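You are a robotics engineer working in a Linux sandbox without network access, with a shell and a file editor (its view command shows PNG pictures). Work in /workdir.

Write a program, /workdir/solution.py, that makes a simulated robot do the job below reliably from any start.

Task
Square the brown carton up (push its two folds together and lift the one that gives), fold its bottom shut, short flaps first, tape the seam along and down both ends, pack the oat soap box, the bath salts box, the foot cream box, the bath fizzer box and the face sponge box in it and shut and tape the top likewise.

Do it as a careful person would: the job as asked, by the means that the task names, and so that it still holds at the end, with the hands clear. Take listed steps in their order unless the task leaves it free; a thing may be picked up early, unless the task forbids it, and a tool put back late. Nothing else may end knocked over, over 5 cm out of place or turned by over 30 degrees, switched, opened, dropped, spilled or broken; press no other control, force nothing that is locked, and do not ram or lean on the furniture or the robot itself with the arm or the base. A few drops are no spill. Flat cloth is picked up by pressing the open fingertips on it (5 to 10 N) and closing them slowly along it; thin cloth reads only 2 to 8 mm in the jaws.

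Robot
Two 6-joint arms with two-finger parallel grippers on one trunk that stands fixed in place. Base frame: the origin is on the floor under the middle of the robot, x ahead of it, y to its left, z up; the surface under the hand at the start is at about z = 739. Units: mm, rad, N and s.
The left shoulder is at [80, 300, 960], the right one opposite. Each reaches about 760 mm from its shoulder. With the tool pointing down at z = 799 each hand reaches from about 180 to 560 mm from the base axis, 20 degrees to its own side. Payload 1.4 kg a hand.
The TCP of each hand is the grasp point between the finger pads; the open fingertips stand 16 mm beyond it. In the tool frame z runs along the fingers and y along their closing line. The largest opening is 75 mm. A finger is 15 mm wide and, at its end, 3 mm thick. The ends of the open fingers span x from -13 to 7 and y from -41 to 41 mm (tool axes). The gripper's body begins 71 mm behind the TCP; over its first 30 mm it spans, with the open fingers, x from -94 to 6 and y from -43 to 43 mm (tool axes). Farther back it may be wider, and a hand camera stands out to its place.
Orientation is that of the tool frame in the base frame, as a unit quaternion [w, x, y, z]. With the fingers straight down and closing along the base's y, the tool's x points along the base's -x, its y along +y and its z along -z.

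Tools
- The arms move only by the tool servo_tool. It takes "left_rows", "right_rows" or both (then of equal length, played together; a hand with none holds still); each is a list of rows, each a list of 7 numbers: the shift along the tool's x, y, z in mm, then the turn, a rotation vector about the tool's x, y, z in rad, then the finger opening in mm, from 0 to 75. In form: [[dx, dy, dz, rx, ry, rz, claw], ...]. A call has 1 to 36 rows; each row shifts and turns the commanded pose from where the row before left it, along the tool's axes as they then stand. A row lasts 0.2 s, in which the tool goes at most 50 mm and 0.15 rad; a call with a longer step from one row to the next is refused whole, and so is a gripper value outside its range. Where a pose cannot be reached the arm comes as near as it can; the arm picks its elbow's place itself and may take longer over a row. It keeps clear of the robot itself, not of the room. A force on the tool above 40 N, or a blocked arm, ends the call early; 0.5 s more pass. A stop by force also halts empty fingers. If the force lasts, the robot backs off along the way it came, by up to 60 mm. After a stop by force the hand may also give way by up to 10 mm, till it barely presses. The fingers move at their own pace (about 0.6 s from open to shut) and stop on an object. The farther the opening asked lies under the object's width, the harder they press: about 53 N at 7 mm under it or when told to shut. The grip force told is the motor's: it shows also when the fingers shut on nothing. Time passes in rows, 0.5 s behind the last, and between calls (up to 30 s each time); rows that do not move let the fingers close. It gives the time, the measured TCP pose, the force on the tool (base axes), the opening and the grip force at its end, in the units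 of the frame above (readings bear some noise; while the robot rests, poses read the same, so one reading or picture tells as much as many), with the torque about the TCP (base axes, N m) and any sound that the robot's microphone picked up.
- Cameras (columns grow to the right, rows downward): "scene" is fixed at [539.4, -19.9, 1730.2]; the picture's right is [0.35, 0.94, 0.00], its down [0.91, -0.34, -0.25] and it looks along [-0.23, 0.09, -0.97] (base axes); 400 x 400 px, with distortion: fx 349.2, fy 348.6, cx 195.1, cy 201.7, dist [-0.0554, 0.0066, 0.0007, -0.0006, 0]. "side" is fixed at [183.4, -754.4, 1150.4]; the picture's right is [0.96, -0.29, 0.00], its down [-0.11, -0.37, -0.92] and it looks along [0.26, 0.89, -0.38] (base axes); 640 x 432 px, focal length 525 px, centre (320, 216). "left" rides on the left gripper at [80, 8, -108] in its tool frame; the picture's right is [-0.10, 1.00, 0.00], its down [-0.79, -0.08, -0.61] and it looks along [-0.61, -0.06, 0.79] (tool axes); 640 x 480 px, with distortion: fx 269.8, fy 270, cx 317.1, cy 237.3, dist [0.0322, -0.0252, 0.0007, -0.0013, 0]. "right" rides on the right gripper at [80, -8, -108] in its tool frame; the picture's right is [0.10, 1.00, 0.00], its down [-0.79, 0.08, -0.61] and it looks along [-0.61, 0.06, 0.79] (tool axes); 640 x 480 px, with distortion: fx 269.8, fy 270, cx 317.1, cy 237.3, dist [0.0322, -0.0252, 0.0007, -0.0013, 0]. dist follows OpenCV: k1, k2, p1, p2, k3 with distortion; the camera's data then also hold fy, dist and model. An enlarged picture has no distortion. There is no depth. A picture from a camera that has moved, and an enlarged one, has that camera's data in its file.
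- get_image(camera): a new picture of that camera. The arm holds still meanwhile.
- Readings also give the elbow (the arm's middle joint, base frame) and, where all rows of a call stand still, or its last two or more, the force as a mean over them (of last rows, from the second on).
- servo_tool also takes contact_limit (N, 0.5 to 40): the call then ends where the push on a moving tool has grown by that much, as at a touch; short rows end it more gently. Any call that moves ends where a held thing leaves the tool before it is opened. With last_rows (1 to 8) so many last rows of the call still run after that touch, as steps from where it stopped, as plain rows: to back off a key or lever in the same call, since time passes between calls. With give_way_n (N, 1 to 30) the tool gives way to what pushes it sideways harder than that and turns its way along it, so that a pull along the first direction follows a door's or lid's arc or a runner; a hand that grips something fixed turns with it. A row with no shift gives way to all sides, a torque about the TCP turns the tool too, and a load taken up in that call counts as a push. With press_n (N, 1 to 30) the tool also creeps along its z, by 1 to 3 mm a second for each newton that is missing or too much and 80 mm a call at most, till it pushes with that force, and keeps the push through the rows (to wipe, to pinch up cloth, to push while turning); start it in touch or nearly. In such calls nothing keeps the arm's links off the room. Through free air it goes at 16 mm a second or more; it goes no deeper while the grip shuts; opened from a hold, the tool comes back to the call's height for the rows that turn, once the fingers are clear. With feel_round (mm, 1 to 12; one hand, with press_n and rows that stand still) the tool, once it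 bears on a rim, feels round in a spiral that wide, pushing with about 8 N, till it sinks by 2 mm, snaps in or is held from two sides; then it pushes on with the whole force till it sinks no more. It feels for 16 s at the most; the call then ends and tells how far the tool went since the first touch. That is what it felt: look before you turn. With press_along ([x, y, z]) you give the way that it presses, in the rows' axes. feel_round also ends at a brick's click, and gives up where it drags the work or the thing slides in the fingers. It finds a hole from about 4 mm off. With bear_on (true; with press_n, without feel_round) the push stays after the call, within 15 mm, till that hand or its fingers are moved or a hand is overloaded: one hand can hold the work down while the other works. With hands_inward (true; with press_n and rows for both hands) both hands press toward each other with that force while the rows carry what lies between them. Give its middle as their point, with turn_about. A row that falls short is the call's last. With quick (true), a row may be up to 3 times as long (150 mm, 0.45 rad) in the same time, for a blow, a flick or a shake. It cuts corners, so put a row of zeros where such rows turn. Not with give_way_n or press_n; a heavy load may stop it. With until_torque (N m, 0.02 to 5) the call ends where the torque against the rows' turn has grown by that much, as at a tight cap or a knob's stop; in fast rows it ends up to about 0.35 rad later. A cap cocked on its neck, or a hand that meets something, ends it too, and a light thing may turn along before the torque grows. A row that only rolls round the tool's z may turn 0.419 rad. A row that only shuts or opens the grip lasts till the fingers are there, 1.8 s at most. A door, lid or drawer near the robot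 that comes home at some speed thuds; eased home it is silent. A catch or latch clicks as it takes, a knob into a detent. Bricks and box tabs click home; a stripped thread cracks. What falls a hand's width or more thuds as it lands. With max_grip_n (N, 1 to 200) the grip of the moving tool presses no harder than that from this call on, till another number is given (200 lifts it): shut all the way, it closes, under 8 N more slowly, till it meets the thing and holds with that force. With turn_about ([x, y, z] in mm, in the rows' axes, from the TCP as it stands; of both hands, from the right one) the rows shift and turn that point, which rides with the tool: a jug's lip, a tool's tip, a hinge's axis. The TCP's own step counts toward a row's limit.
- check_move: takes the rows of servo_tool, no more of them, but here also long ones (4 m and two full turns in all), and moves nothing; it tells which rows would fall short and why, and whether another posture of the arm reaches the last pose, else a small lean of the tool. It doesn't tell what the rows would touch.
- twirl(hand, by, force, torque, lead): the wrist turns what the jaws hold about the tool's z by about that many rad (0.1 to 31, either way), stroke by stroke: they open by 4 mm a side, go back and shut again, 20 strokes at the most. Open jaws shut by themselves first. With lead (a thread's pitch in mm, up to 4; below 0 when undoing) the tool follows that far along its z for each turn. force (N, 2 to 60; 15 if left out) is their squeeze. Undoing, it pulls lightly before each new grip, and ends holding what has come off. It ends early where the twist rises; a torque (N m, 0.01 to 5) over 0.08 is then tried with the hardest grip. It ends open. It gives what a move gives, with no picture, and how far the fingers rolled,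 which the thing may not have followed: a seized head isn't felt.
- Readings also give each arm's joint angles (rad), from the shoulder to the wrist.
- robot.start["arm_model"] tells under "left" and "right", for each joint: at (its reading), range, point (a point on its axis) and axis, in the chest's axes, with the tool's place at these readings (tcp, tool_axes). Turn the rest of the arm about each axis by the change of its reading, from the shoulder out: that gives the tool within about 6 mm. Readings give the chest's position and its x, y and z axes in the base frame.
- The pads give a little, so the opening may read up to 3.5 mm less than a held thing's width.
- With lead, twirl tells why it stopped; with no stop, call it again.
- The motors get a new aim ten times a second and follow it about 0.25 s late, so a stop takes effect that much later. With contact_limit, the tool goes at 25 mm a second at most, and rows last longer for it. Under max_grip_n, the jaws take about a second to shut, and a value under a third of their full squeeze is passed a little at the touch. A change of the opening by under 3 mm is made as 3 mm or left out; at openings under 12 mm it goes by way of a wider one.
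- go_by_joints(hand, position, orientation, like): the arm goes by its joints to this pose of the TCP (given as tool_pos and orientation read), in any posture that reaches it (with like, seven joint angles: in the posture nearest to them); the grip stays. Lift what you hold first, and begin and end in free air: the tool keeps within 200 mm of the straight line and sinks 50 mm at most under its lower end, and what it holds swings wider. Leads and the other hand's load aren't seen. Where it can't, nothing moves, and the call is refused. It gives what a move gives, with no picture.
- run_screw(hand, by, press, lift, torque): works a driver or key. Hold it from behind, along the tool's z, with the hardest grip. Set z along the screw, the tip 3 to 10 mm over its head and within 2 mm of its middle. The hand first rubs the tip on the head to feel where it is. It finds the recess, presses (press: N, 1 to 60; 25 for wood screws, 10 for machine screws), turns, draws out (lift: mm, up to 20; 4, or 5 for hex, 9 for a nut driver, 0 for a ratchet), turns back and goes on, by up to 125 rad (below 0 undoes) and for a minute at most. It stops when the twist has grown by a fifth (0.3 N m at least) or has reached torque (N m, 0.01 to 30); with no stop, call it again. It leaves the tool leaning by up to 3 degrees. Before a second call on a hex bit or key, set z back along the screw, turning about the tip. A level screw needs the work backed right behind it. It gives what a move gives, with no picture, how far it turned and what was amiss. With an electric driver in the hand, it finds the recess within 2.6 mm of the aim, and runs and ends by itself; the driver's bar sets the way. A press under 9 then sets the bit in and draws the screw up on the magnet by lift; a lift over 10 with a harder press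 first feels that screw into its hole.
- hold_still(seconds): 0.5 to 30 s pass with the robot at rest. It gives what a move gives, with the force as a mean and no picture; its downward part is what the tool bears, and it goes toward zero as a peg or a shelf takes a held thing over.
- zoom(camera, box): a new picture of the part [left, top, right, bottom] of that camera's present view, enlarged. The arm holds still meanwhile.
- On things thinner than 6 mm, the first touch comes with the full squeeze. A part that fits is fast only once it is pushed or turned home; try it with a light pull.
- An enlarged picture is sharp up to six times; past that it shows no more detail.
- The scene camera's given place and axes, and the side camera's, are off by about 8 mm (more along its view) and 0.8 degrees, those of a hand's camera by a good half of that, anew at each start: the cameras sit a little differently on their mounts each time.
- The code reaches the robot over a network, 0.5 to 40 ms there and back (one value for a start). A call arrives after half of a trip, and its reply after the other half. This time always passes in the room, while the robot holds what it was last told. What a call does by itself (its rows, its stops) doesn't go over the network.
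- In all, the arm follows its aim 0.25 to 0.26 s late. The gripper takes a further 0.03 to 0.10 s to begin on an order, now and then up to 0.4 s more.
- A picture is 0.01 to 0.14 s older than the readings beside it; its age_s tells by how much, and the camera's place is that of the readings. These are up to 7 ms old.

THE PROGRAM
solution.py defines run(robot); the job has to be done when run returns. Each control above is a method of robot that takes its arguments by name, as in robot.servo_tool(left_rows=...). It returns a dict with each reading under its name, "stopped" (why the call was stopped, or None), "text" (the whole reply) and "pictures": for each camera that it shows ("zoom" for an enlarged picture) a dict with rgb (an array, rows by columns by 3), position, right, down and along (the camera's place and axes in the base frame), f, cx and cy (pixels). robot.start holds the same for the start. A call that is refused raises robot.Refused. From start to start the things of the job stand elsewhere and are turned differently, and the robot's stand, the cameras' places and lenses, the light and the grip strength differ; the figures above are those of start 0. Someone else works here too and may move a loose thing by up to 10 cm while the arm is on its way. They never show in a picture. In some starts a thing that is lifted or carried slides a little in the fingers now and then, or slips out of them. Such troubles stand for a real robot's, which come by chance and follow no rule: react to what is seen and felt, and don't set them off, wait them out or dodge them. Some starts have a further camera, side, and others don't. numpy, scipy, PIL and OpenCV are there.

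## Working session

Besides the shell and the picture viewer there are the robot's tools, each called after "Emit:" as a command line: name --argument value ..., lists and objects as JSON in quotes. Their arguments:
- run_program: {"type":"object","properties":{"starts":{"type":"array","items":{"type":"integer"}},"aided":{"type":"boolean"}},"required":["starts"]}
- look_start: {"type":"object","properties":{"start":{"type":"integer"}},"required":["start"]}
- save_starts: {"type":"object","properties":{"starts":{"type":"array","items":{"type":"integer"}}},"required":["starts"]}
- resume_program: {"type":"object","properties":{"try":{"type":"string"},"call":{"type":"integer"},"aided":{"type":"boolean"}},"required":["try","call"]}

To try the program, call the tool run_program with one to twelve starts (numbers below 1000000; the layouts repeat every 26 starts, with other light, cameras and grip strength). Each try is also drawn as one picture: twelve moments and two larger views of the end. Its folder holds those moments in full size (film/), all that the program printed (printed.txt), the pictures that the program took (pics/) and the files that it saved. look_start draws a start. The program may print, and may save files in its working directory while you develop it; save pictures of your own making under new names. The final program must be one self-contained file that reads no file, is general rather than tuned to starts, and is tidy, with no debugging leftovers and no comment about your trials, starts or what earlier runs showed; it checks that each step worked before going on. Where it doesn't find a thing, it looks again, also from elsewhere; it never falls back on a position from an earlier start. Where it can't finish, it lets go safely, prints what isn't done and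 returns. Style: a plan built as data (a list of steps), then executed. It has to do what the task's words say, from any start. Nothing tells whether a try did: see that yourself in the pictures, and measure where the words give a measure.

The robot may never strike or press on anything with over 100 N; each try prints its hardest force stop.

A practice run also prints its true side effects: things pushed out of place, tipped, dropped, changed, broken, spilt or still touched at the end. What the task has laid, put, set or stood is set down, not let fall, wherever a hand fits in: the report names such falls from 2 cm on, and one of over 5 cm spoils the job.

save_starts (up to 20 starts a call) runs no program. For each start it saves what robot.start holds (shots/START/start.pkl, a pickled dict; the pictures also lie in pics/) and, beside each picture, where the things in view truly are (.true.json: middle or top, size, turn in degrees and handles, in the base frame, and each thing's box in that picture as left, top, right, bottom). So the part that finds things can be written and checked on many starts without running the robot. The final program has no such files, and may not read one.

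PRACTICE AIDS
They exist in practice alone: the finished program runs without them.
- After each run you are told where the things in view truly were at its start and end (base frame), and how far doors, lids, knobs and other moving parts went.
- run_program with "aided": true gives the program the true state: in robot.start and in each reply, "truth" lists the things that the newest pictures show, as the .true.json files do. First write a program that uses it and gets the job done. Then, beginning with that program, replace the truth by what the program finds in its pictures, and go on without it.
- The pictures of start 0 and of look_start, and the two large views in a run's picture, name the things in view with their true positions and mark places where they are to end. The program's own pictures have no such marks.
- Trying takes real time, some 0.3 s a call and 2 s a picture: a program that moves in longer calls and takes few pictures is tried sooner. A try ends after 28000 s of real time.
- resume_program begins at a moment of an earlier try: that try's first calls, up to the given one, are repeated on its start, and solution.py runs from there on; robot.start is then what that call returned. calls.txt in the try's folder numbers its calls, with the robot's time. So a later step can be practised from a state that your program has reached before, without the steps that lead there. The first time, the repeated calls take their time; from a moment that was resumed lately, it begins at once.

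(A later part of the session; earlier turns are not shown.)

```bash
cd /workdir; cat src/e_paths.py src/f_bench.py
```

```text
from d_find import *

# ---------------------------------------------------------------- paths of the hands
# Each function gives {hand: [aims]}; the first aim of a path is clear of the work.


def tip_aim(frame, point, R, grip=0, force=ZERO, near=()):
    """An aim for the fingertips, with place, axes and force given in a frame."""
    return Aim(frame @ tip_at(vec(*point), R), grip, frame.R @ force, near)


def leaning(hand, point, lean):
    """Tool axes that point down and lean away from the hand's shoulder."""
    return turn(UP, heading(point - SHOULDER * (1, SIDE[hand], 1))) @ turn(EY, -lean) @ DOWN


def sliding(body, course, hand, point, out, force, lean, tilt):
    """One of two fingertips that lead a body through some poses; it bears on a point of a side."""
    def aim(at, gap, lift, push):
        normal = at.R @ out
        R = turn(np.cross(UP, normal) + 1e-9, tilt) @ leaning(hand, at @ point, lean)
        near = [body._replace(pose=at @ course[0].inverse() @ body.pose)]
        return Aim(tip_at(at @ point + gap * normal + lift * UP, R), 0, -push * normal, near)

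    steps = [(course[0], 30, 50, 0), (course[0], 12, 0, 0), *((at, 0, 0, force) for at in course)]
    return {hand: [aim(*step) for step in steps + [(course[-1], 12, 0, 0), (course[-1], 30, 50, 0)]]}


def squaring(carton, lean, ahead, along, crease=9):
    """Down beside both folds, into them, up with the right one, and on till the carton is square.

    While it is flat, one right fingertip stands on the table and the other is as high as the crease;
    once it has opened, the right fingers straddle the fold.
    """
    table, start = carton.flat @ Pose((8 * carton.is_flat - 75, along, -7)), 90 - carton.skew
    first, down = (19, -4 * UP) if carton.is_flat else (5, ZERO)

    def aim(s, point, force=ZERO, angle=0):
        R = axes(vec(s * sin(lean), ahead + angle / 400, -cos(lean)), -EY)
        grip = 0 if s > 0 else round(crease / sin(lean) - 4) if carton.is_flat else 44
        beside = vec(cos(lean), 0, -sin(lean)) if carton.is_flat else vec(-cos(lean), 0, 0.2 - sin(lean))
        return tip_aim(table, point + grip / 2 * beside, R, grip, force)

    def corner(angle):
        return vec(112 + 150 * cos(angle), 0, 4 + 150 * sin(angle))

    def squeeze(angle):
        return np.interp(angle, (30, 50, 70, 90), (first, 8, 5.5, 4.5)) * unit(corner(angle) + (110, 0, -4))

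    fold, other, push = vec(-113, 0, 2), corner(start) + (1, 0, -2), squeeze(start)
    left = [aim(1, fold + (-20, 0, 70)), aim(1, fold - 17 * EX, -3 * UP), aim(1, fold, vec(5, 0, -2)),
            aim(1, fold, push * EX - 3 * UP)]
    right = [aim(-1, other + (12, 0, 70)), aim(-1, other - down + vec(16, 0, 4) * (not carton.is_flat), down),
             aim(-1, other - down, down - 2 * unit(push)), aim(-1, other - down, down - push)]
    for angle in np.maximum((10, 22, 35, 50, 70, 90), start):
        left.append(aim(1, fold, squeeze(angle) * EX - 2 * UP))
        right.append(aim(-1, corner(angle), -squeeze(angle), angle))
    return {"left": left, "right": right}


def overbending(flat, square):
    """Press the raised corner on, far past square, so that the creases set."""
    def aim(angle, down, left, lift=0):
        shift = flat.R @ (150 * cos(angle), 0, 150 * sin(angle) - 150 + lift)
        return Aim(square + shift, None, -flat.R @ (left, 0, down))

    return {"right": [aim(92, 15, 3), aim(105, 14, 2), aim(120, 10, 2), aim(136, 9, 2.5, 5),
                      *(aim(angle, 0, 0, 8) for angle in (135, 120, 105, 90)), aim(80, 0, 0, 60)]}


def flap_grasp(carton, side, bend, swing, flip):
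    """The tool pose that holds a long flap by its faces."""
    flap = carton @ Pose((0, 77 * side, 51), turn(EX, side * bend))
    z = turn(EY, swing) @ -UP
    return flap @ Pose(62 * UP, axes(z, flip * np.cross(z, EY)))


def standing(first, last, hand, swing, flip, stages=6):
    """Take the upper long flap of the lying carton and tip it up about its far foot edge."""
    def aim(pose, bend, grip):
        return Aim(flap_grasp(pose, -1, bend, swing, flip), grip)

    before = aim(first + -15 * UP, -22, 70)._replace(near=Carton(first + -15 * UP, (0, 0, 0, -22)).panels()[4:8])
    edge = Pose((0, 79, -BRIM))
    path = [Aim(before.pose + first.R @ (0, -17, 42), 70), before, aim(first, -22, 20), aim(first, -22, 0)]
    for t in np.linspace(0, 1, stages + 1)[1:]:
        place = (first @ edge).toward(last @ edge, min(1, 1.5 * t)).p
        path.append(aim(Pose(place, first.toward(last, t).R) @ edge.inverse(), max(-22, 44 * t - 44), 0))
    return {hand: path + [Aim(path[-1].pose.back(55), 40)]}


def short_folding(carton, hand, ahead, twist):
    """The slanted back of the fingers starts a short flap; their tips then press it far in."""
    s, path, near = SIDE[hand], [], Carton(carton.pose).panels()[5:8:2]
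    for angle in (-10, 0, 15, 30, 45, 60, 80, 100, 120, 140):
        lean = np.interp(angle, (12, 62), (5 - abs(twist) / 10, 36))
        z = np.tan(np.radians([-s * lean, -np.interp(angle, (30, 100), (ahead, 0)), -45]))
        R = turn(UP, twist) @ axes(z, s * EX)
        hinge, back = vec(110 * s, 0, -4), R @ (-sin(42), 0, -cos(42))
        out, normal = vec(-s * sin(angle), 0, cos(angle)), vec(s * cos(angle), 0, sin(angle))
        point = hinge + np.interp(angle, (30, 60), (50, 55)) * out + 2 * normal
        if back @ normal < 0:
            point = hinge + 75 * out + 2 * normal - np.interp(angle, (0, 30), (36, 26)) * back
            normal = unit((s * back[2], 0, -s * back[0]))
        path.append(tip_aim(carton.top, point + 4 * normal, R, 0, -normal * np.clip(angle / 5, 0, 6), near))
    return {hand: [Aim(path[0].pose + carton.pose.R @ (40 * s, 0, 25), 0)] + path}


def roof_slope(R):
    """The angle from upright of the shut fingers' side that faces -x."""
    corners = np.array([(x, y, -87) for x in (-78, 6) for y in (-18, 18)]) @ R.T
    return np.degrees(np.arctan2(-corners[:, 0], corners[:, 2])).max()


ROOFS = [(R, roof_slope(R)) for R in TURNS if 56 < roof_slope(R) < 68]


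def long_folding(carton, side, hand, along, roof):
    """Fold one long flap in under the sloping side of the fingers, which keep clear of the other."""
    R, slope = roof
    hinge = carton.top @ level(along, 77 * side, 0, 90 * side)
    other = carton.top @ Pose((0, -77 * side, 0), turn(EX, -side * carton.flaps[2 + side])) @ Pose(37 * UP)
    near = [Block(other, vec(110, 2, 38)), Block(carton.pose, vec(114, 79, 47))]

    def aim(angle, force):
        out, face = vec(-sin(angle), 0, cos(angle)), max(angle, slope)
        point, normal = 45 * out, vec(cos(face), 0, sin(face))
        if angle < slope:
            point = 75 * out + np.interp(angle, (0, 55), (20, 30)) * vec(sin(slope), 0, -cos(slope))
        return tip_aim(hinge, point + 5 * normal, R, 0, -force * unit(normal + 0.7 * UP),
                       near if angle < 80 else near[:1])

    path = [aim(*step) for step in ((0, 0), (15, 10), (35, 9), (55, 7), (70, 9), (88, 13), (60, 0))]
    return {hand: [Aim(path[0].pose + 60 * UP, 0), *path, Aim(path[-1].pose + hinge.R @ (25, 0, 70), 0)]}


def holding(carton, lean):
    """One open finger on each long flap presses both shut."""
    top, middle = carton.top, 37.5 * (sin(carton.flaps[3]) - sin(carton.flaps[1]))
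    R = axes(vec(-sin(lean), 0, -cos(lean)), EX)
    course = ((1, 100, 75, 0), (1, 66, 75, 0), (1, 45, 75, 3), (0.5, 25, 65, 8), (0, 4, 50, 17))
    return {"left": [tip_aim(top, (55, share * middle, z), R, grip, -force * UP)
                     for share, z, grip, force in course]}


def steadying(top, R, along):
    """The left fingertips press on the far edge of the shut carton, beside the gun's way."""
    near = [Block(top @ Pose(-51 * UP), vec(114, 79, 52))]
    course = (((along, -105, 50), 0), ((along, -56, 20), 0), ((along, -56, 5), 15))
    return {"left": [tip_aim(top, point, R, 0, -force * UP, near) for point, force in course]}


GUN_BALLS = np.array([(0, 0, z, 13) for z in (-18, 0, 18)] + [(-12, 22, z, 10) for z in (-18, 18)]
                     + [(HUB[0] + 29 * cos(a), HUB[1] + 29 * sin(a), 0, 28) for a in range(0, 360, 45)]
                     + [(-45, 12, 0, 26)] + [(x, HANDLE[1], 0, 17) for x in range(-170, -290, -28)], float)


def gun_grasp(lean, flip):
    return Pose((-202 - 9 * flip, HANDLE[1], 0), axes(vec(sin(lean), 0, -cos(lean)), -flip * EX))


TAPING_GRASP = gun_grasp(8, -1)


Stroke = namedtuple("Stroke", "first last normal")
Stroke.__doc__ = "A run of the roller's middle between two (x, z, lean of the gun) over a face of the carton."
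STRIP = [Stroke((-126, -58, 5), (-126, -6, 5), -EX), Stroke((-102, 15, 5), (-10, 15, 5), UP),
         Stroke((-18, 15, 5), (103, 15, 56), UP), Stroke((126, -12, 56), (126, -58, 56), EX)]
READY, TEAR = vec(-156, -66, 5), vec(150, 45, 56)


def gun_aim(top, place, grasp=TAPING_GRASP, force=ZERO):
    x, z, lean = place
    gun = Pose((x, 0, z), axes(EY, vec(-sin(lean), 0, -cos(lean))))
    return Aim(top @ gun @ grasp, 0, top.R @ force)


Slot = namedtuple("Slot", "side base gap depth")
Slot.__doc__ = """Where a box goes: toward which long wall, and how high it rests over the carton's floor;
how far over that it is let go, and how far down its sides the fingers reach."""
SLOTS = {"bath salts box": Slot(-1, 0, 10, 26), "oat soap box": Slot(1, 0, 12, 21),
         "foot cream box": Slot(0, 0, 14, 16), "face sponge box": Slot(-1, 38, 7, 19),
         "bath fizzer box": Slot(1, 32, 7, 24)}
FLOOR, BRIM = -45, 126
PACKER = "left"
GENTLY = 28
SLIP = (6, 1, 2, 6)


def facings(half):
    """The turns of the tool over a box in which the jaws span it."""
    return [yaw for yaw in (0, 180, 90, 270) if half[0 if yaw % 180 else 1] < 30]


def gift_grasp(half, slot, facing, tilt, cant=0, twist=0):
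    """The tool pose on a box, tilted about the jaws' line, which may be canted and twisted."""
    R = turn(UP, twist) @ turn(EX, cant) @ turn(EY, tilt) @ axes(-UP, EX)
    along, depth = (-1.4 * tilt, slot.depth) if abs(tilt) < 10 and not cant else ((8 + abs(twist) / 3) * sin(tilt), half[2] + 1)
    return level(0, 0, 0, facing) @ tip_at(vec(along, 0, half[2] - depth), R)


def squared(grasp):
    """A grasp after the shutting jaws have turned the thing square to them."""
    line = grasp.R[:, 1]
    return Pose(ZERO, Rotation.from_rotvec(np.cross(line, np.round(0.7 * line))).as_matrix()) @ grasp


def load(name, half, grasp):
    """The load that the tape gun is, or a box of this half size."""
    thing = grasp.inverse()
    if name in GIFTS:
        corners = thing @ np.array(list(itertools.product(*zip(8 - half, half - 8))))
        return Load((name,), grasp, np.column_stack([corners, np.full(8, 10)]), 1, thing.p, TIP)
    balls = np.column_stack([thing @ GUN_BALLS[:, :3], GUN_BALLS[:, 3]])
    return Load((name, "handle"), grasp, balls, 4.6, thing @ (-125, 45, -3), thing.p)


def entering(carton, pose, hang, entry):
    """Down between the flaps to a tool pose in the carton; over them the tool leans outward by entry."""
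    near = [Block(at, half + (2, 3, 0)) for at, half in carton.panels()[:8]]

    def aim(z, inward, lean):
        at = carton.pose @ (pose + (0, -inward * pose.p[1], z - pose.p[2]))
        return Aim(Pose(at.p, leaning(PACKER, at.p, lean) @ leaning(PACKER, at.p, 0).T @ at.R), 0, ZERO, near)

    return {PACKER: [aim(BRIM + hang + 22, 0.3, entry), aim(BRIM - 5, 0.3, 0.6 * entry),
                     aim(BRIM - 55, 0.3, 0.15 * entry), aim(pose.p[2] + 28, 0, 0), aim(pose.p[2], 0, 0)]}


def placing(carton, half, slot, lean, tilt, yaw, entry):
    box = Pose((0, slot.side * (24 + 1.15 * lean), FLOOR + slot.base + slot.gap + half[2]),
               turn(EX, slot.side * lean) @ turn(UP, yaw))
    return entering(carton, box @ gift_grasp(half, slot, 0, tilt), 2 * half[2] + half[0] * sin(entry), entry)


def spreading(carton, across, yaw, entry):
    """The shut fingers go down between the two outer boxes."""
    return entering(carton, tip_at(vec(0, across, FLOOR + 23), turn(UP, yaw) @ DOWN), 20, entry)
from e_paths import *

# ---------------------------------------------------------------- what is on the table

SURVEY = [(-0.03, 0.13, 2.53, -0.35, 1.13, 1.62), (-0.01, 0.46, 1.95, 0.53, 0.68, 1.43),
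          (1.0, 0.56, 0.96, 1.33, 1.82, 1.69), (0.84, 0.83, 0.83, 1.18, 1.72, -0.83),
          (0.89, -0.08, 2.62, 0, 2.41, -1.8), (0.24, 0.25, 1.26, 1.36, 1.21, -1.45)]
EASY = 0.25
MOVES = [vec(*move) for move in itertools.product(range(-270, 181, 30), range(-240, 241, 40), range(-80, 81, 8))]
NUDGES = [vec(*move) for move in itertools.product((0, 15, -15), (0, 10, -10, 20, -20), (0, 4, -4))]
Ways = namedtuple("Ways", "make options load", defaults=(NO_LOAD,))
Ways.__doc__ = "The paths make(*option) that would do a thing, with this load in the right hand."


def ways(make, *choices, load=NO_LOAD):
    return Ways(make, list(itertools.product(*choices)), load)


def inside(block, area):
    """How far a block keeps from the edges of the one that it stands on."""
    at = area.pose.inverse() @ block.pose
    return (area.half - np.abs(at.p) - np.abs(at.R) @ block.half)[:2].min()


class Bench:
    """Keeps track of the things on the table, and chooses places and paths among them."""

    def __init__(self, robot):
        self.rig = Rig(robot)
        self.eyes = Eyes(self.rig)
        self.table = self.height = self.carton = self.gun = self.gun_home = None
        self.guesses, self.packed = [], {}

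    def note(self, *what, **how):  # DEV
        pass  # DEV

    def survey(self):
        rig, eyes, height = self.rig, self.eyes, 739
        rig.blocks = {"table": Block(Pose((900, 0, 750)), vec(750, 1200, 80)),
                      "leaflet": Block(Pose((800, 0, 850)), vec(240, 900, 400)),
                      "wall": Block(Pose((400, 580, 1000)), vec(900, 200, 900))}
        rig.park("right", "left")
        views = [eyes.look("scene", vec(520, y, height), 560) for y in (-330, 0, 330)]
        more = []
        for h, target in (("left", vec(470, 330, height)), ("right", vec(430, -520, height))):
            for q in SURVEY:
                rig.travel(h, Aim(tool_pose(h, q), 75))
                more.append(eyes.look(h))
            eyes.peer(h, target, 390)
            views.append(eyes.look(h))
            rig.park(h)
            views.append(eyes.look(h))
        self.height = eyes.calibrate(views + more, height)
        self.note("survey", views=views + more)  # DEV
        self.table = table = find_table(views + more, self.height)
        rig.blocks = {"table": table, "leaflet": find_leaflet(views, table),
                      "wall": Block(table.pose @ Pose((0, table.half[1] + 200, 0)), vec(1500, 200, 1500))}
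        self.take_inventory(views)

    def take_inventory(self, views):
        blocks, table = self.rig.blocks, self.table
        self.gun = table.pose @ Pose(table.half * (0, -0.8, 1))
        self.see_gun(views)
        self.gun_home = self.gun
        blocks["tape tray"] = find_tray(views, (170, 335, 12), self.gun @ Pose((-140, 50, -29)))
        spots = [spot(views, name, table, 22, 30, self.screens()) for name in GIFTS]
        places = [place for place, amount in spots if amount > 0.3]
        middle = np.median(places or [table.pose @ (table.half * (-0.5, 0.6, 1)) + 22 * UP], 0)
        close = self.eyes.watch(middle, hands=["left"])
        blocks["gift tray"] = tray = find_tray(views + close, (190, 280, 12), Pose(middle - 16 * UP))
        for name in GIFTS:
            blocks[name] = tray
            self.see_gift(name, views + close)
        x, y, _ = (tray.pose.p + self.gun @ HANDLE) / 2
        self.guesses = [lying(level(x, y, self.height + 7, heading(self.gun @ HUB - tray.pose.p)), 0)]
        self.see_carton(views)

    def screens(self):
        return [block for name, block in self.rig.blocks.items()
                if name in ("leaflet", "tape gun", "handle", "carton")]

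    def seek(self, what, find, place, views):
        """Find a thing in the given views, else in new ones of its place, else of those beside it."""
        places = [place + y * self.table.pose.R[:, 1] for y in (0, 130, -130)]
        for views in itertools.chain([views] if views else [], map(self.eyes.watch, places)):
            found = find(views, 48) or find(views, 160)
            self.note(what, views=views, found=found)  # DEV
            if found:
                return found
        raise Failed("the %s is not to be seen" % what)

    def see_gun(self, views=None):
        self.mark("tape gun", self.seek("tape gun", lambda views, _: find_gun(views, self.table),
                                        self.gun @ HUB, views))

    def see_gift(self, name, views=None):
        blocks = self.rig.blocks
        x, y, _ = place = blocks[name].pose.p

        def find(views, reach):
            area = self.table if reach > 100 else Block(Pose((x, y, self.height)), vec(130, 130, 0))
            return find_gift(views, area, name, blocks["gift tray"], self.screens())
        blocks[name] = self.seek(name, find, place, views)

    def see(self, name, views=None):
        """Find the tape gun or a box again; gives its pose."""
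        if name in GIFTS:
            self.see_gift(name, views)
        else:
            self.see_gun(views)
        return self.place(name)

    def place(self, name):
        return self.rig.blocks[name].pose if name in GIFTS else self.gun

    def mark(self, name, pose):
        blocks = self.rig.blocks
        if name in GIFTS:
            blocks[name] = blocks[name]._replace(pose=pose)
        else:
            self.gun = pose
            blocks[name] = Block(pose @ Pose((-75, 51, 0)), vec(87, 64, 29))
            blocks["handle"] = Block(pose @ Pose(HANDLE), vec(63, 11, 16))

    def see_packed(self, names, views):
        """Note where in the carton's frame those of some boxes lie that show in it."""
        carton = self.carton
        for name in names:
            floor = Block(carton.pose @ Pose((FLOOR + SLOTS[name].base - 7) * UP), vec(100, 65, 0))
            box = find_gift(views, floor, name, None, carton.panels()[:8])
            self.note(name, views=views, found=box)  # DEV
            if box:
                self.packed[name] = box._replace(pose=carton.pose.inverse() @ box.pose)
                self.rig.blocks.pop(name, None)

    def see_load(self, hand, pivot, spread):
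        """Measure how a load has shifted in the fingers, and turned about a point of the tool's frame."""
        arm, tool = self.rig.arms[hand], self.rig.pose(hand)
        name, views = arm.load.names[0], [self.eyes.look(hand)]
        views[0].free[:] = np.inf
        half = self.rig.blocks[name].half
        shape, tint = (solid(2 * half), name) if name in GIFTS else (reel_shape, None)

        def held(x):
            return Pose(pivot + x[:3], turn(EY, x[3])) @ Pose(-pivot) @ arm.load.grasp.inverse()

        x = Tracer(views, tint).refine(lambda x: shape(tool @ held(x)), spread)
        arm.load = load(name, half, held(x * (1, 0, 1, 1)).inverse())
        self.note("load", option=tuple(x.round(1)), views=views)  # DEV
        return norm(x[:3])

    def see_carton(self, views=None):
        """Find the carton in whichever of the guessed states fits best."""
        def find(views, reach):
            tracer = Tracer(views)
            fits = [find_carton(tracer, guess, reach) for guess in self.guesses]
            carton, support = max(fits, key=lambda fit: fit[1])
            self.supports = [fit[1] for fit in fits]  # DEV
            return carton if support > 0.48 else None
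        self.expect(self.seek("carton", find, self.guesses[0].pose.p, views))

    def expect(self, carton, *others):
        self.carton, self.guesses = carton, [carton, *others]
        self.rig.blocks["carton"] = carton.bounds()

    def rate(self, ways, ignore=(), **limits):
        """The ease of the best of some ways, its option and its paths."""
        arm = self.rig.arms["right"]
        held, arm.load = arm.load, ways.load
        best = self.rig.best(ways.make, ways.options, ("carton", "other arm", *ignore), **limits)
        arm.load = held
        return best

    def choose(self, purpose, ways, ignore=(), enough=EASY + 0.1):
        """The option and the paths of the best of some ways."""
        ease, option, paths = self.rate(ways, ignore, least=-0.15, enough=enough)
        self.note(purpose, ease=ease, option=option)  # DEV
        if not paths:
            raise Failed("the arms have no room for " + purpose)
        return option, paths

    def room(self, block, own=("carton",), overhang=0):
        """How far a block on the table is from the table's edge and from other things."""
        points = stretches([block]).mean(1)
        balls = np.column_stack([points, np.zeros(len(points))])
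        others = [Block(b.pose, b.half + 60 * UP * name.endswith("tray"))
                  for name, b in self.rig.blocks.items() if name not in ("table", *own)]
        return min(inside(block, self.table) + overhang, *(block_gap(balls, other) for other in others + ROBOT_BLOCKS))

    def spots(self, name, half, sideways, wish):
        """The free poses on the table and on its tray for a thing's foot, those near a wish first."""
        tray = "gift tray" if name in GIFTS else "tape tray"
        block, spots = self.rig.blocks[tray], []
        places = [block.pose @ vec(x, y, 1) for x in (0, -30, 30) for y in range(-100, 101, 25)]
        places += [vec(x, y, self.height) for x in range(240, 561, 40) for y in sideways]
        for place in sorted(places, key=lambda place: norm((place - wish)[:2]) + 150 * (place[2] == self.height)):
            for yaw in range(0, 360, 20):
                foot = Block(level(*place, yaw) + half * UP, half)
                on_tray = place[2] != self.height
                if (not on_tray or inside(foot, block) > 20) and self.room(foot, (name, "handle", on_tray and tray)) > 25:
                    spots.append(foot.pose)
        return spots

    def station(self, carton, needs, space=lambda carton: [carton]):
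        """A place near a carton's with room for space(carton), where needs(carton) can be done."""
        def cost(move):
            return 0.08 * move.any() + norm(move * (1, 1, 2)) / 3000

        overhang = 45 if carton.below else 20 * carton.is_flat
        best, chosen, found = -0.4, ZERO, carton
        for moves in (MOVES, NUDGES):
            for move in sorted((chosen + move for move in moves), key=cost):
                least = best + cost(move)
                if least >= EASY:
                    break
                moved = carton._replace(pose=Pose(carton.pose.p + move * (1, 1, 0), turn(UP, move[2]) @ carton.pose.R))
                ease = min(EASY, *(self.room(state.bounds(), overhang=overhang) / 80 for state in space(moved)))
                for need in needs(moved) if ease > least else ():
                    ease = min(ease, self.rate(need, ["table"], enough=ease, least=least)[0])
                    if ease <= least:
                        break
                if ease > least:
                    best, chosen, found = ease - cost(move), move, moved
        self.note("station", ease=best, option=(*found.pose.p[:2], heading(found.pose.R[:, 0]), apart(found.pose, carton.pose)))  # DEV
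        return found
```

```bash
cd /workdir; sed -n 1,330p src/g_job.py
```

```text
from f_bench import *

# ---------------------------------------------------------------- the ways to do each thing

SWINGS = sorted(range(-72, 73, 12), key=abs)
INWARD = [R for R in TURNS if R[1, 2] > 0.45 and R[2, 2] < -0.4]
GIFT_GRASPS = sorted(itertools.product(range(-60, 61, 15), (0, 10, -10, 20, -20), (0, 12, -12, 24, -24)),
                     key=lambda grasp: np.abs(grasp) @ (1, 4, 3))
GUN = load("tape gun", None, TAPING_GRASP)


def slidings(course, point, out, force):
    """The ways for each hand to lead the carton through some states."""
    body, poses = course[0].bounds(), [carton.pose for carton in course]
    return [ways(functools.partial(sliding, body, poses, h, point + s * out * (body.half + 3), s * out, force),
                 (10, 25, 40, 55), (0, 30, 45, 55)) for h, s in SIDE.items()]


def draggings(course, point, out, force):
    """The ways for each hand to drag the flat carton by its upper face."""
    body, poses = course[0].bounds(), [carton.pose for carton in course]
    return [ways(functools.partial(sliding, body, poses, h, point + 115 * s * out, -EY, force), (10, 25, 40), [0])
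            for h, s in SIDE.items()]


def squarings(carton):
    def outline(*option):
        return {h: path[1:3] + path[6::3] for h, path in squaring(carton, *option).items()}
    return ways(outline, (42, 36, 30), (0.2, 0, 0.4), (0, -20, 20))


def reachings(carton):
    def reach(hand, swing):
        return {hand: standing(carton.pose, carton.pose, hand, swing, 1 if swing > 0 else -1, 0)[hand][:2]}
    return ways(reach, SIDE, SWINGS)


def short_foldings(carton):
    """The ways for each hand alone, and for both together."""
    one = functools.cache(functools.partial(short_folding, carton))
    left, right = (ways(functools.partial(one, h), (15, 30, 0, 40), (0, 15 * s, 30 * s)) for h, s in SIDE.items())
    return [left, right, ways(lambda a, b: {**left.make(*a), **right.make(*b)}, left.options, right.options)]


def long_foldings(carton, side):
    return ways(functools.partial(long_folding, carton, side), SIDE, (0, 80, -80, 60, -60), ROOFS)


def holdings(carton):
    right = [gun_aim(carton.top, place) for place in (READY, *STRIP[1][:2])]
    return ways(lambda lean: {"right": right, "left": holding(carton, lean)["left"][::2]}, (35, 25, 45), load=GUN)


def steadyings(carton):
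    """The gun's way over the far half of the seam, and the ways for the left hand beside it."""
    right = [gun_aim(carton.top, place) for place in (*STRIP[2][:2], *STRIP[3][:2], TEAR)]

    def both(R, along):
        left = steadying(carton.top, R, along)["left"]
        return {"right": right, "left": left[:1] * 2 + left[2:] * 3}
    return [ways(lambda: {"right": right}, load=GUN), ways(both, INWARD, (50, 90), load=GUN)]


def tapings(carton):
    alone, steadied = steadyings(carton)
    return [alone, holdings(carton), steadied]


def closings(carton):
    return [*tapings(carton), long_foldings(carton, 1), long_foldings(carton.bent(1, 45), -1)]


def rolled(carton):
    """The carton as it rolls a quarter turn over its far foot edge."""
    bounds = carton.bounds()
    corner = np.sign((np.cross(UP, carton.pose.R[:, 0]) + UP) @ carton.pose.R) * (0, 1, 1)
    edge = bounds.pose @ Pose(-corner * bounds.half)
    return [carton._replace(pose=edge @ Pose(ZERO, turn(EX, a)) @ edge.inverse() @ carton.pose)
            for a in range(0, 91, 15)]


def rollings(carton):
    """The fingertips lift it by points low on the near side, between which it swings."""
    R = carton.pose.R
    return slidings(rolled(carton), np.cross(UP, R[:, 0]) @ R * (0, 55, 36) - 22 * UP @ R, EX, 8)


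def placings(carton):
    return [ways(functools.partial(placing, carton, GIFTS[name] / 2, slot),
                 (12, 5, 0), (0, -8), (0, 180), (20, 0)) for name, slot in SLOTS.items()]


# ---------------------------------------------------------------- the job

class Job(Bench):
    """The steps. Each does what is still missing of its goal, and raises Failed if it falls short."""

    crease = 9

    def approach(self, paths):
        """Bring the hands to the first aims of their paths, and an idle one out of the way."""
        rig = self.rig
        for h in SIDE:
            if h not in paths and not rig.arms[h].load.weight:
                rig.park(h)
        for h, path in paths.items():
            if h == "left" and "right" in paths and rig.gaps(h, rig.arms[h].solve(path[0].pose)[0], 0, rig.blocks) < 30:
                rig.park("right")
            rig.travel(h, path[0])

    def follow(self, paths, first=1, last=None, **options):
        self.rig.move({h: path[first:last] for h, path in paths.items()}, **options)

    def let_go(self):
        """Bring the hands clear, and put what they hold back where it lay."""
        self.rig.withdraw()
        for h, arm in self.rig.arms.items():
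            if arm.load.weight:
                self.set_down(h, self.place(arm.load.names[0]))
        self.rig.park()

    # ------------------------------------------------------------ moving things

    def carry(self, paths, states):
        """Lead the carton between two fingertips; on the way it may come to be in any of some states."""
        self.approach(paths)
        self.guesses += states
        self.follow(paths, 1, 2, speed=12)
        self.rig.lead({h: path[2:-2] for h, path in paths.items()}, 12)
        self.note("lags", option=self.rig.lags[4 - len(paths["left"]):])  # DEV
        self.follow(paths, -2, speed=12)

    def slide(self, goal):
        """Slide the carton toward a goal between two fingertips."""
        carton = self.carton
        leadings = draggings if carton.is_flat else slidings
        if carton.is_flat:
            force, grips = 5, [(vec(25, -3, along), EX) for along in (0, 35, -35)]
        else:
            force, z = (6 + len(self.packed), 10) if carton.below else (2 + carton.flaps[0] / 22, -22)
            grips = [(vec(0, along, z), EX) for along in (0, 45, -45)]
            if abs(carton.pose.R[2, 2]) > 0.9:
                grips += [(vec(along, 0, z), s * EY) for along in (0, 60, -60) for s in (1, -1)]

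        def course(share, steps):
            return [carton._replace(pose=carton.pose.toward(goal.pose, t)) for t in np.linspace(0, share, steps + 1)]

        for share in (1, 0.6, 0.3):
            rated = [(grip, *(self.rate(way, ["table"], enough=EASY + 0.1)
                              for way in leadings(course(share, 4), *grip, force))) for grip in grips]
            grip, left, right = max(rated, key=lambda pair: min(pair[1][0], pair[2][0], 0.15))
            if min(left[0], right[0]) > 0:
                break
        else:
            raise Failed("the arms have no room for moving the carton")
        self.note("slide", option=(share, grip[0], left[:2], right[:2]))  # DEV
        states = course(share, math.ceil(share * apart(carton.pose, goal.pose) / 25))
        paths = {h: way.make(*best[1])[h]
                 for h, way, best in zip(SIDE, leadings(states + states[-1:], *grip, force), (left, right))}
        self.carry(paths, states[:0:-4])
        self.expect(states[-1])
        self.see_carton()

    def bring(self, needs, *space):
        """Move the carton to where the hands can do what is needed."""
        for _ in range(5):
            goal = self.station(self.carton, needs, *space)
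            if apart(goal.pose, self.carton.pose) < 1:
                return
            self.slide(goal)

    def pickings(self, name, pose, hand, grasp):
        """Down to a thing, with the fingers open round it."""
        blocks = self.rig.blocks
        wide = min(75, 20 + 2 * np.abs(grasp.R[:, 1]) @ blocks[name].half) if name in GIFTS else 60
        way = UP - 0.5 * (pose @ grasp).R[:, 2] * (1, 1, 0)
        near = [Block(block.pose + -6 * UP * other.endswith("tray"), block.half)
                for other, block in blocks.items() if other not in (name, "handle")]
        return {hand: [Aim(pose @ grasp + up * way, round(wide), ZERO, near) for up in (70, 32, 0)]}

    def take(self, name, hand, grasp):
        """Look at a thing from just over it, grip it and lift it."""
        rig, planned = self.rig, self.place(name)
        self.approach(self.pickings(name, planned, hand, grasp))
        seen = planned
        for _ in range(6):
            before, seen = seen, self.see(name, [self.eyes.look(hand)])
            half = rig.blocks[name].half
            turns = range(0, 360, 90 if half[0] == half[1] else 180) if name in GIFTS else [0]
            seen = min((seen @ level(0, 0, 0, yaw) for yaw in turns), key=lambda pose: apart(pose, before))
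            self.mark(name, seen)
            if norm(seen.p - before.p) < 4:
                break
            rig.wait(0.5)
        over, *down = self.pickings(name, seen, hand, grasp)[hand]
        if apart(over.pose, rig.arms[hand].aim.pose) > 30:
            raise Failed("the %s has been moved" % name)
        lag = rig.steer(hand, down, 12)
        rig.grip(hand, 0, GENTLY if name in GIFTS else 200)
        self.note("grip", option=(lag, rig.width(hand), rig.reading[hand + "_grasp_force"]))  # DEV
        rig.arms[hand].load = load(name, half, squared(grasp))
        thickness = 2 * half[np.abs(grasp.R[:, 1]).argmax()] if name in GIFTS else 22
        if (not -5 < rig.width(hand) - thickness < 3 + apart(grasp, squared(grasp)) / 3
                or self.see_load(hand, grasp.inverse().p, (8, 1, 2, 2)) > 14):
            self.release(hand, over.grip)
            raise Failed("the fingers have missed the " + name)
        rig.move({hand: Aim(over.pose, 0)}, 15)

    def release(self, hand, opening):
        self.rig.arms[hand].load = NO_LOAD
        self.rig.grip(hand, opening, GENTLY)
        self.rig.grip(hand, opening)

    def set_down(self, hand, pose):
        rig, arm = self.rig, self.rig.arms[hand]
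        name = arm.load.names[0]
        self.approach({hand: [Aim(pose @ arm.load.grasp + 60 * UP, 0)]})
        self.see_load(hand, ZERO, SLIP)
        over, _, low = self.pickings(name, pose, hand, arm.load.grasp)[hand]
        rig.move({hand: Aim(low.pose + 12 * UP, 0)}, 15)
        arm.load = NO_LOAD
        self.mark(name, pose)
        try:
            rig.move({hand: Aim(low.pose, 0)}, 4, rest=1)
        finally:
            self.release(hand, low.grip)
        rig.move({hand: over})
        self.see(name, [self.eyes.look(hand)])

    # ------------------------------------------------------------ squaring

    def reach_folds(self):
        """Bring the fingertips down beside both folds; gives their paths."""
        carton = self.carton
        paths = squaring(carton, *self.choose("squaring", squarings(carton), ["table"], 0.2)[0], self.crease)
        self.approach(paths)
        self.guesses = [lying(carton.flat, angle) for angle in (34, 0, 22, 50, 70, 90)]
        self.follow(paths, 1, 2, speed=10, rest=2)
        return paths

    def pry(self, paths):
        """Push the left fold against the right hand, which lifts the other fold till it gives."""
        rig = self.rig
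        lags = {h: rig.lag(h, path[1]) for h, path in paths.items()}
        for h in SIDE:
            paths[h] = shifted(paths[h], -lags["right"] * (1, 1, 0) - lags[h] * UP)

        def go(*stages, wider=0, share=1):
            aims = {h: [Aim(path[k].pose, path[k].grip and path[k].grip + wider, share * path[k].force) for k in stages]
                    for h, path in paths.items()}
            rig.move(aims, 8, rest=1)
            return norm(rig.pose("right") @ TIP - rig.pose("left") @ TIP)

        for wider in (0, 3.5, -3.5):
            if go(2, wider=wider) < 360 or (shut := go(3, wider=wider)) < 340:
                self.note("slipped", option=(wider, rig.width("right")), snap=None)  # DEV
                self.crease -= 0.7
                raise Failed("a fingertip has slipped over its fold")
            self.note("shut", option=(*lags.values(), shut, rig.width("right")), snap=None)  # DEV
            if go(4, 5, 6, wider=wider) < shut - 8:
                go(7, 8, 9, wider=wider)
                go(8, 7, wider=wider, share=0.3)
                go(6, wider=wider, share=0)
                return
            go(3, wider=wider)
        raise Failed("the carton's folds do not give")

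    def unfold(self):
        if self.carton.is_flat:
            self.bring(lambda carton: [squarings(carton), reachings(lying(carton.flat, 90))],
                       lambda carton: [carton, lying(carton.flat, 98)])
            self.pry(self.reach_folds())
            self.expect(*self.guesses)
            self.rig.withdraw()
            self.see_carton()
        if self.carton.is_flat:
            raise Failed("the carton has fallen flat again")

    def square(self):
        rig, flat = self.rig, self.carton.flat
        self.follow(self.reach_folds(), 2, speed=10)
        self.note("square", snap=None)  # DEV
        onward = overbending(flat, rig.pose("right"))
        self.follow(onward, 0, 1, speed=6, rest=1)
        rig.shift("left", flat.R @ (-20, 0, 20))
        rig.shift("left", flat.R @ (-110, -40, 130))
        self.follow(onward, 1, 4, speed=10)
        self.note("over", snap=None)  # DEV
        rig.wait(10)
        self.follow(onward, 4, speed=12)
        self.expect(*self.guesses[::-1])
        self.see_carton()
        if abs(self.carton.skew) > 7:
            raise Failed("the carton does not stay square")

    def stand(self):
        first = self.carton
        if first.is_upright:
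            return

        def standings(last):
            return ways(functools.partial(standing, first.pose, last.pose), SIDE, SWINGS, (1, -1))

        upright = first._replace(pose=level(*first.pose.p[:2], self.height + BRIM, heading(first.pose.R[:, 0])))
        last = self.station(upright, lambda carton: [*short_foldings(carton), standings(carton)])
        (hand, *_), paths = self.choose("standing the carton up", standings(last))
        self.approach(paths)
        self.guesses += [last, upright]
        try:
            self.follow(paths, 1, 4, rest=2)
            self.follow(paths, 4, -1, speed=18)
        finally:
            self.rig.grip(hand, 40)
        self.follow(paths, -1)
        self.expect(last, first)
        self.see_carton()
        if not self.carton.is_upright:
            raise Failed("the carton does not stand")

    # ------------------------------------------------------------ folding

    def fold_short(self):
        self.bring(short_foldings)
        _, paths = self.choose("the short flaps", short_foldings(self.carton)[2])
        self.approach(paths)
        self.follow(paths, speed=10)
        self.note("in", snap=None)  # DEV
        self.rig.wait(15)
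        self.rig.move({h: [Aim(aim.pose, 0) for aim in path[-2:3:-1]] for h, path in paths.items()}, 15)
        self.expect(self.carton._replace(flaps=(90, 0, 90, 0)))
```

```bash
cd /workdir; sed -n 331,610p src/g_job.py
```

```text
        self.rig.move({h: Aim(arm.aim.pose + 45 * UP, 0) for h, arm in self.rig.arms.items()})
        self.see_carton()
        if min(self.carton.flaps[::2]) < 81:
            raise Failed("a short flap does not stay down")

    def fold_long(self):
        self.bring(closings)
        for side in (1, -1):
            if self.carton.flaps[2 - side] < 30:
                _, paths = self.choose("a long flap", long_foldings(self.carton, side))
                self.approach(paths)
                self.follow(paths, 1, -1, speed=10)
                self.note("long", snap=None)  # DEV
                self.rig.wait(10)
                self.follow(paths, -1, speed=14)
                self.expect(self.carton.bent(2 - side, 45))
                self.see_carton()
        if min(self.carton.flaps[1::2]) < 30:
            raise Failed("a long flap has not been folded")

    def turn_over(self):
        if not self.carton.below:
            self.expect(Carton(self.carton.pose @ Pose(ZERO, turn(EX, 180)), below=90, skew=-self.carton.skew))
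        while not self.carton.is_upright:
            self.bring(rollings, lambda carton: rolled(carton)[::6])
            first, last = rolled(self.carton)[::6]
            left, right = (self.choose("turning the carton over", way)[1] for way in rollings(first))
            self.carry({**left, **right}, [last])
            self.expect(last, first)
            self.see_carton()
            if self.carton.pose.R[2, 2] < first.pose.R[2, 2] + 0.5:
                raise Failed("the carton has not rolled over")

    # ------------------------------------------------------------ taping

    def move_gun(self, goals, grasps=()):
        """Lay the gun at one of some poses, where the hand can then take it in these grasps."""
        def whole(goal, lean, flip):
            holds = [(self.gun, gun_grasp(lean, flip)), *((goal, g) for g in (gun_grasp(lean, flip), *grasps))]
            return {"right": [aim for pose, grasp in holds
                              for aim in self.pickings("tape gun", pose, "right", grasp)["right"][::2]]}

        (goal, *grasp), _ = self.choose("moving the tape gun", ways(whole, goals, (0, 15, 30, 45), (1, -1)),
                                        self.rig.blocks, 0.2)
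        self.take("tape gun", "right", gun_grasp(*grasp))
        self.set_down("right", goal)

    def turn_gun(self):
        """Lay the gun across its tray, unless the wrist can already take it the right way round."""
        as_it_lies = ways(lambda: self.pickings("tape gun", self.gun, "right", TAPING_GRASP))
        if self.rate(as_it_lies, self.rig.blocks)[0] < 0:
            hubs = self.spots("tape gun", vec(42, 42, 29), range(-680, -159, 40), self.gun @ HUB)
            guns = [hub @ Pose(-HUB * (1, 1, 0)) for hub in hubs]
            self.move_gun([gun for gun in guns if self.room(Block(gun @ Pose((-140, 45, 0)), vec(155, 50, 29)),
                                                            ("tape gun", "handle", "tape tray"), 200) > 20],
                          [TAPING_GRASP])

    def return_gun(self):
        self.move_gun([self.gun_home @ level(*HUB, yaw) @ Pose(-HUB - back * EX)
                       for back in (0, 15) for yaw in (0, 8, -8)])
        if apart(self.gun @ Pose(HUB), self.gun_home @ Pose(HUB)) > 50:
            raise Failed("the tape gun is not at its place")

    def hold(self):
        """Press the long flaps shut with the left hand."""
        paths = holding(self.carton, *self.choose("holding the flaps", holdings(self.carton), enough=EASY)[0])
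        self.approach(paths)
        self.follow(paths, speed=10, rest=2)
        self.note("held", snap=None)  # DEV
        if self.rig.lag("left", paths["left"][-1])[2] < -14:
            raise Failed("the long flaps do not shut")

    def roll(self, stroke, aside):
        """Press the roller on and run it along a stroke; tells whether tape was heard to come off."""
        rig, top, normal = self.rig, self.carton.top @ Pose(aside * EY), stroke.normal
        first, last, off = vec(*stroke.first), vec(*stroke.last), vec(normal[0], normal[2], 0)
        press, trim, heard = 5.5 + 1.5 * normal[2], ZERO, len(rig.sounds)
        legs = np.linspace(first, last, 2 + int(norm((last - first)[:2]) / 22))
        self.see_load("right", ZERO, SLIP)
        grasp = rig.arms["right"].load.grasp
        o = []  # DEV
        for place, force in ((first + (24, 10, 0) * off, 0), (first, 1), *((leg, press) for leg in legs),
                             (last + 2 * off, 0), (last + 12 * off, 0)):
            aim = gun_aim(top, place, grasp, -force * normal)
            n = len(rig.sounds)  # DEV
            rig.move({"right": aim._replace(pose=aim.pose + top.R @ trim)}, 7, rest=1)
            lag = rig.lag("right", aim) @ top.R
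            trim = np.clip(trim + 0.7 * (lag - normal * (lag @ normal) * (force > 0)), -20, 20)
            o.append("%d,%d,%d" % tuple(((place[0], 0, place[1]) - lag).round()) + "".join(w[0].upper() for w in rig.sounds[n:]))  # DEV
        self.note("roll", option=o[2:])  # DEV
        return rig.sounds[heard:].count("rip") >= len(legs) - 2

    def lay_strip(self, stroke):
        if not any(self.roll(stroke, aside) for aside in (0, 12, -12)):
            raise Failed("the tape does not stick")

    def tape(self):
        self.bring(tapings)
        rig, top = self.rig, self.carton.top

        def gun_at(place):
            return gun_aim(top, place, rig.arms["right"].load.grasp)

        steady = steadying(top, *self.choose("steadying the carton", steadyings(self.carton)[1])[0])
        self.turn_gun()
        self.take("tape gun", "right", TAPING_GRASP)
        self.hold()
        self.expect(self.carton._replace(flaps=(90,) * 4), self.carton._replace(flaps=(90, 45, 90, 45)))
        rig.travel("right", gun_at(READY))
        self.lay_strip(STRIP[0])
        rig.move({"right": gun_at((-134, 24, 5))}, 10)
        self.lay_strip(STRIP[1])
        rig.shift("left", 60 * UP, speed=12)
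        rig.travel("left", steady["left"][0])
        self.lay_strip(STRIP[2])
        rig.move({"right": gun_at((150, 24, 56))}, 10)
        self.follow(steady, speed=10, rest=1)
        self.lay_strip(STRIP[3])
        heard = len(rig.sounds)
        for lift in (0, 25, 50):
            if "snap" not in rig.sounds[heard:]:
                rig.move({"right": gun_at(TEAR + lift * EY)}, 15)
        self.note("cut", option=rig.sounds[heard:], snap=None)  # DEV
        rig.move({"left": steady["left"][1::-1]}, 12)
        self.set_down("right", self.gun)
        self.see_carton()
        if min(self.carton.flaps[1::2]) < 80:
            raise Failed("the tape does not hold the flaps")

    # ------------------------------------------------------------ packing

    def make_ready(self):
        """Move the open carton to where the packing hand reaches into it."""
        self.bring(placings)

    def packings(self, name):
        box, hand, slot = self.rig.blocks[name], PACKER, SLOTS[name]

        def whole(lean, tilt, facing, yaw, entry):
            half = np.abs(turn(UP, facing) @ box.half)
            picked = self.pickings(name, box.pose, hand, gift_grasp(box.half, slot, facing, tilt))
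            return {hand: picked[hand][::2] + placing(self.carton, half, slot, lean, tilt, yaw, entry)[hand]}
        return ways(whole, (12, 5, 0), (0, -8), facings(box.half), (0, 180), (20, 0))

    def fetch(self, name):
        """Set a box that is hard to reach down where the packing hand can take it from above."""
        box, slot = self.rig.blocks[name], SLOTS[name]

        def picked(pose, slant, facing):
            return self.pickings(name, pose, PACKER, gift_grasp(box.half, slot, facing, *slant))

        (slant, facing), _ = self.choose("reaching the " + name, ways(functools.partial(picked, box.pose), GIFT_GRASPS,
                                                                      facings(box.half)), self.rig.blocks, 0.1)
        best = 0, None
        for pose in self.spots(name, box.half, range(-40, 641, 40), vec(400, 260, 0)):
            if best[0] < EASY:
                holds = ways(picked, [pose], [slant[:1]], [facing]), ways(picked, [pose], [[0]], facings(box.half))
                ease = min(self.rate(hold, self.rig.blocks, least=best[0])[0] for hold in holds)
                if ease > best[0]:
                    best = ease, pose
        if not best[1]:
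            raise Failed("there is no room to set the %s down" % name)
        self.take(name, PACKER, gift_grasp(box.half, slot, facing, *slant))
        self.set_down(PACKER, best[1])

    def pack(self, name):
        rig, hand = self.rig, PACKER
        if self.rate(self.packings(name), rig.blocks, enough=0.05)[0] < 0.05:
            self.fetch(name)
        (_, tilt, facing, *_), paths = self.choose("packing the " + name, self.packings(name), rig.blocks, 0.12)
        over, _, *path = paths[hand]
        grasp = gift_grasp(rig.blocks[name].half, SLOTS[name], facing, tilt)
        self.take(name, hand, grasp)
        rig.travel(hand, path[0])
        self.see_load(hand, ZERO, SLIP)
        slid = path[-1].pose.R @ (rig.arms[hand].load.centre - grasp.inverse().p)
        rig.steer(hand, shifted(path[1:-2], -slid), 14)
        for across in (0, 6, -6):
            down = shifted(path[-2:], across * self.carton.pose.R[:, 1] - slid)
            lag = rig.steer(hand, [down[0], *down], 14, 30)
            self.note("low", option=lag)  # DEV
            if lag[2] > -9:
                break
        else:
            raise Failed("the %s does not go in" % name)
        self.release(hand, over.grip - 13)
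        rig.move({hand: [Aim(aim.pose) for aim in path[-2:0:-1]]}, 14)
        self.see_packed([name, *self.packed][:2 if len(self.packed) == 1 else 1], [self.eyes.look(hand)])
        self.note("placed", inside=1)  # DEV
        rig.move({hand: Aim(path[0].pose)})
        if name not in self.packed:
            raise Failed("the %s does not show in the carton" % name)

    def spread(self):
        """Open the fingers between the two outer boxes, which slides them to the walls."""
        rig, hand = self.rig, PACKER
        across = np.mean([box.pose.p[1] for box in self.packed.values()])
        _, paths = self.choose("the gap in the carton", ways(functools.partial(spreading, self.carton, across),
                                                             (0, 180), (20, 0)))
        path, middle = paths[hand], self.carton.pose.R @ (0, -1 - across, 0)
        self.approach(paths)
        rig.steer(hand, path[1:], 14)
        rig.move({hand: [Aim(path[-1].pose + t * middle, 39 * t) for t in (0.35, 0.55, 0.75, 0.88, 1)]}, rest=3)
        rig.move({hand: [Aim(aim.pose + middle, 20) for aim in path[:0:-1]]}, 14)
        self.see_packed(list(self.packed), [self.eyes.look(hand)])
        self.note("spread", inside=1)  # DEV
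        rig.move({hand: Aim(path[0].pose)})
        if np.ptp([box.pose.p[1] for box in self.packed.values()]) < 93:
            raise Failed("the gap between the boxes is too narrow")

    # ------------------------------------------------------------ carrying the plan out

    def recover(self, step):
        """After a failure, bring the hands clear and see how things stand."""
        self.let_go()
        if self.carton:
            self.see_carton()
            for name in step.things:
                if name in GIFTS:
                    self.eyes.peer(PACKER, self.carton.pose.p, 380, (0, 25))
                    self.see_packed([name], [self.eyes.look(PACKER)])
                if name not in self.packed:
                    self.see(name)

    def attempt(self, step):
        for tries in range(4):
            try:
                if tries:
                    self.recover(step)
                if not self.packed.keys() & step.things:
                    step.action(self, *GIFTS.keys() & step.things)
                return True
            except Failed as trouble:
                print("%s: %s" % (step.goal, trouble))
                self.note("failed", failed=1)  # DEV
        return False


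Step = namedtuple("Step", "goal action things", defaults=((),))


def shutting(end):
    return [Step("fold the short %s flaps in" % end, Job.fold_short),
            Step("fold the long %s flaps over them" % end, Job.fold_long),
            Step("tape the %s seam along and down both ends" % end, Job.tape, ["tape gun"])]


def packing(*names):
    return [Step("pack the " + name, Job.pack, [name]) for name in names]


PLAN = [Step("find the things on the table", Job.survey),
        Step("push the carton's folds together and lift the one that gives", Job.unfold),
        Step("square the carton up", Job.square),
        Step("stand it with its bottom up", Job.stand),
        *shutting("bottom"),
        Step("turn the carton over", Job.turn_over),
        Step("bring it within reach", Job.make_ready),
        *packing("bath salts box", "oat soap box"),
        Step("make room between them", Job.spread),
        *packing("foot cream box", "face sponge box", "bath fizzer box"),
        *shutting("top"),
        Step("put the tape gun back", Job.return_gun, ["tape gun"])]


def run(robot):
    job = Job(robot)
    for k, step in enumerate(PLAN):
        if not job.attempt(step):
            print("Not done: " + "; ".join(step.goal for step in PLAN[k:]))
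            break
    job.attempt(Step("bring the hands clear", Job.let_go))
```

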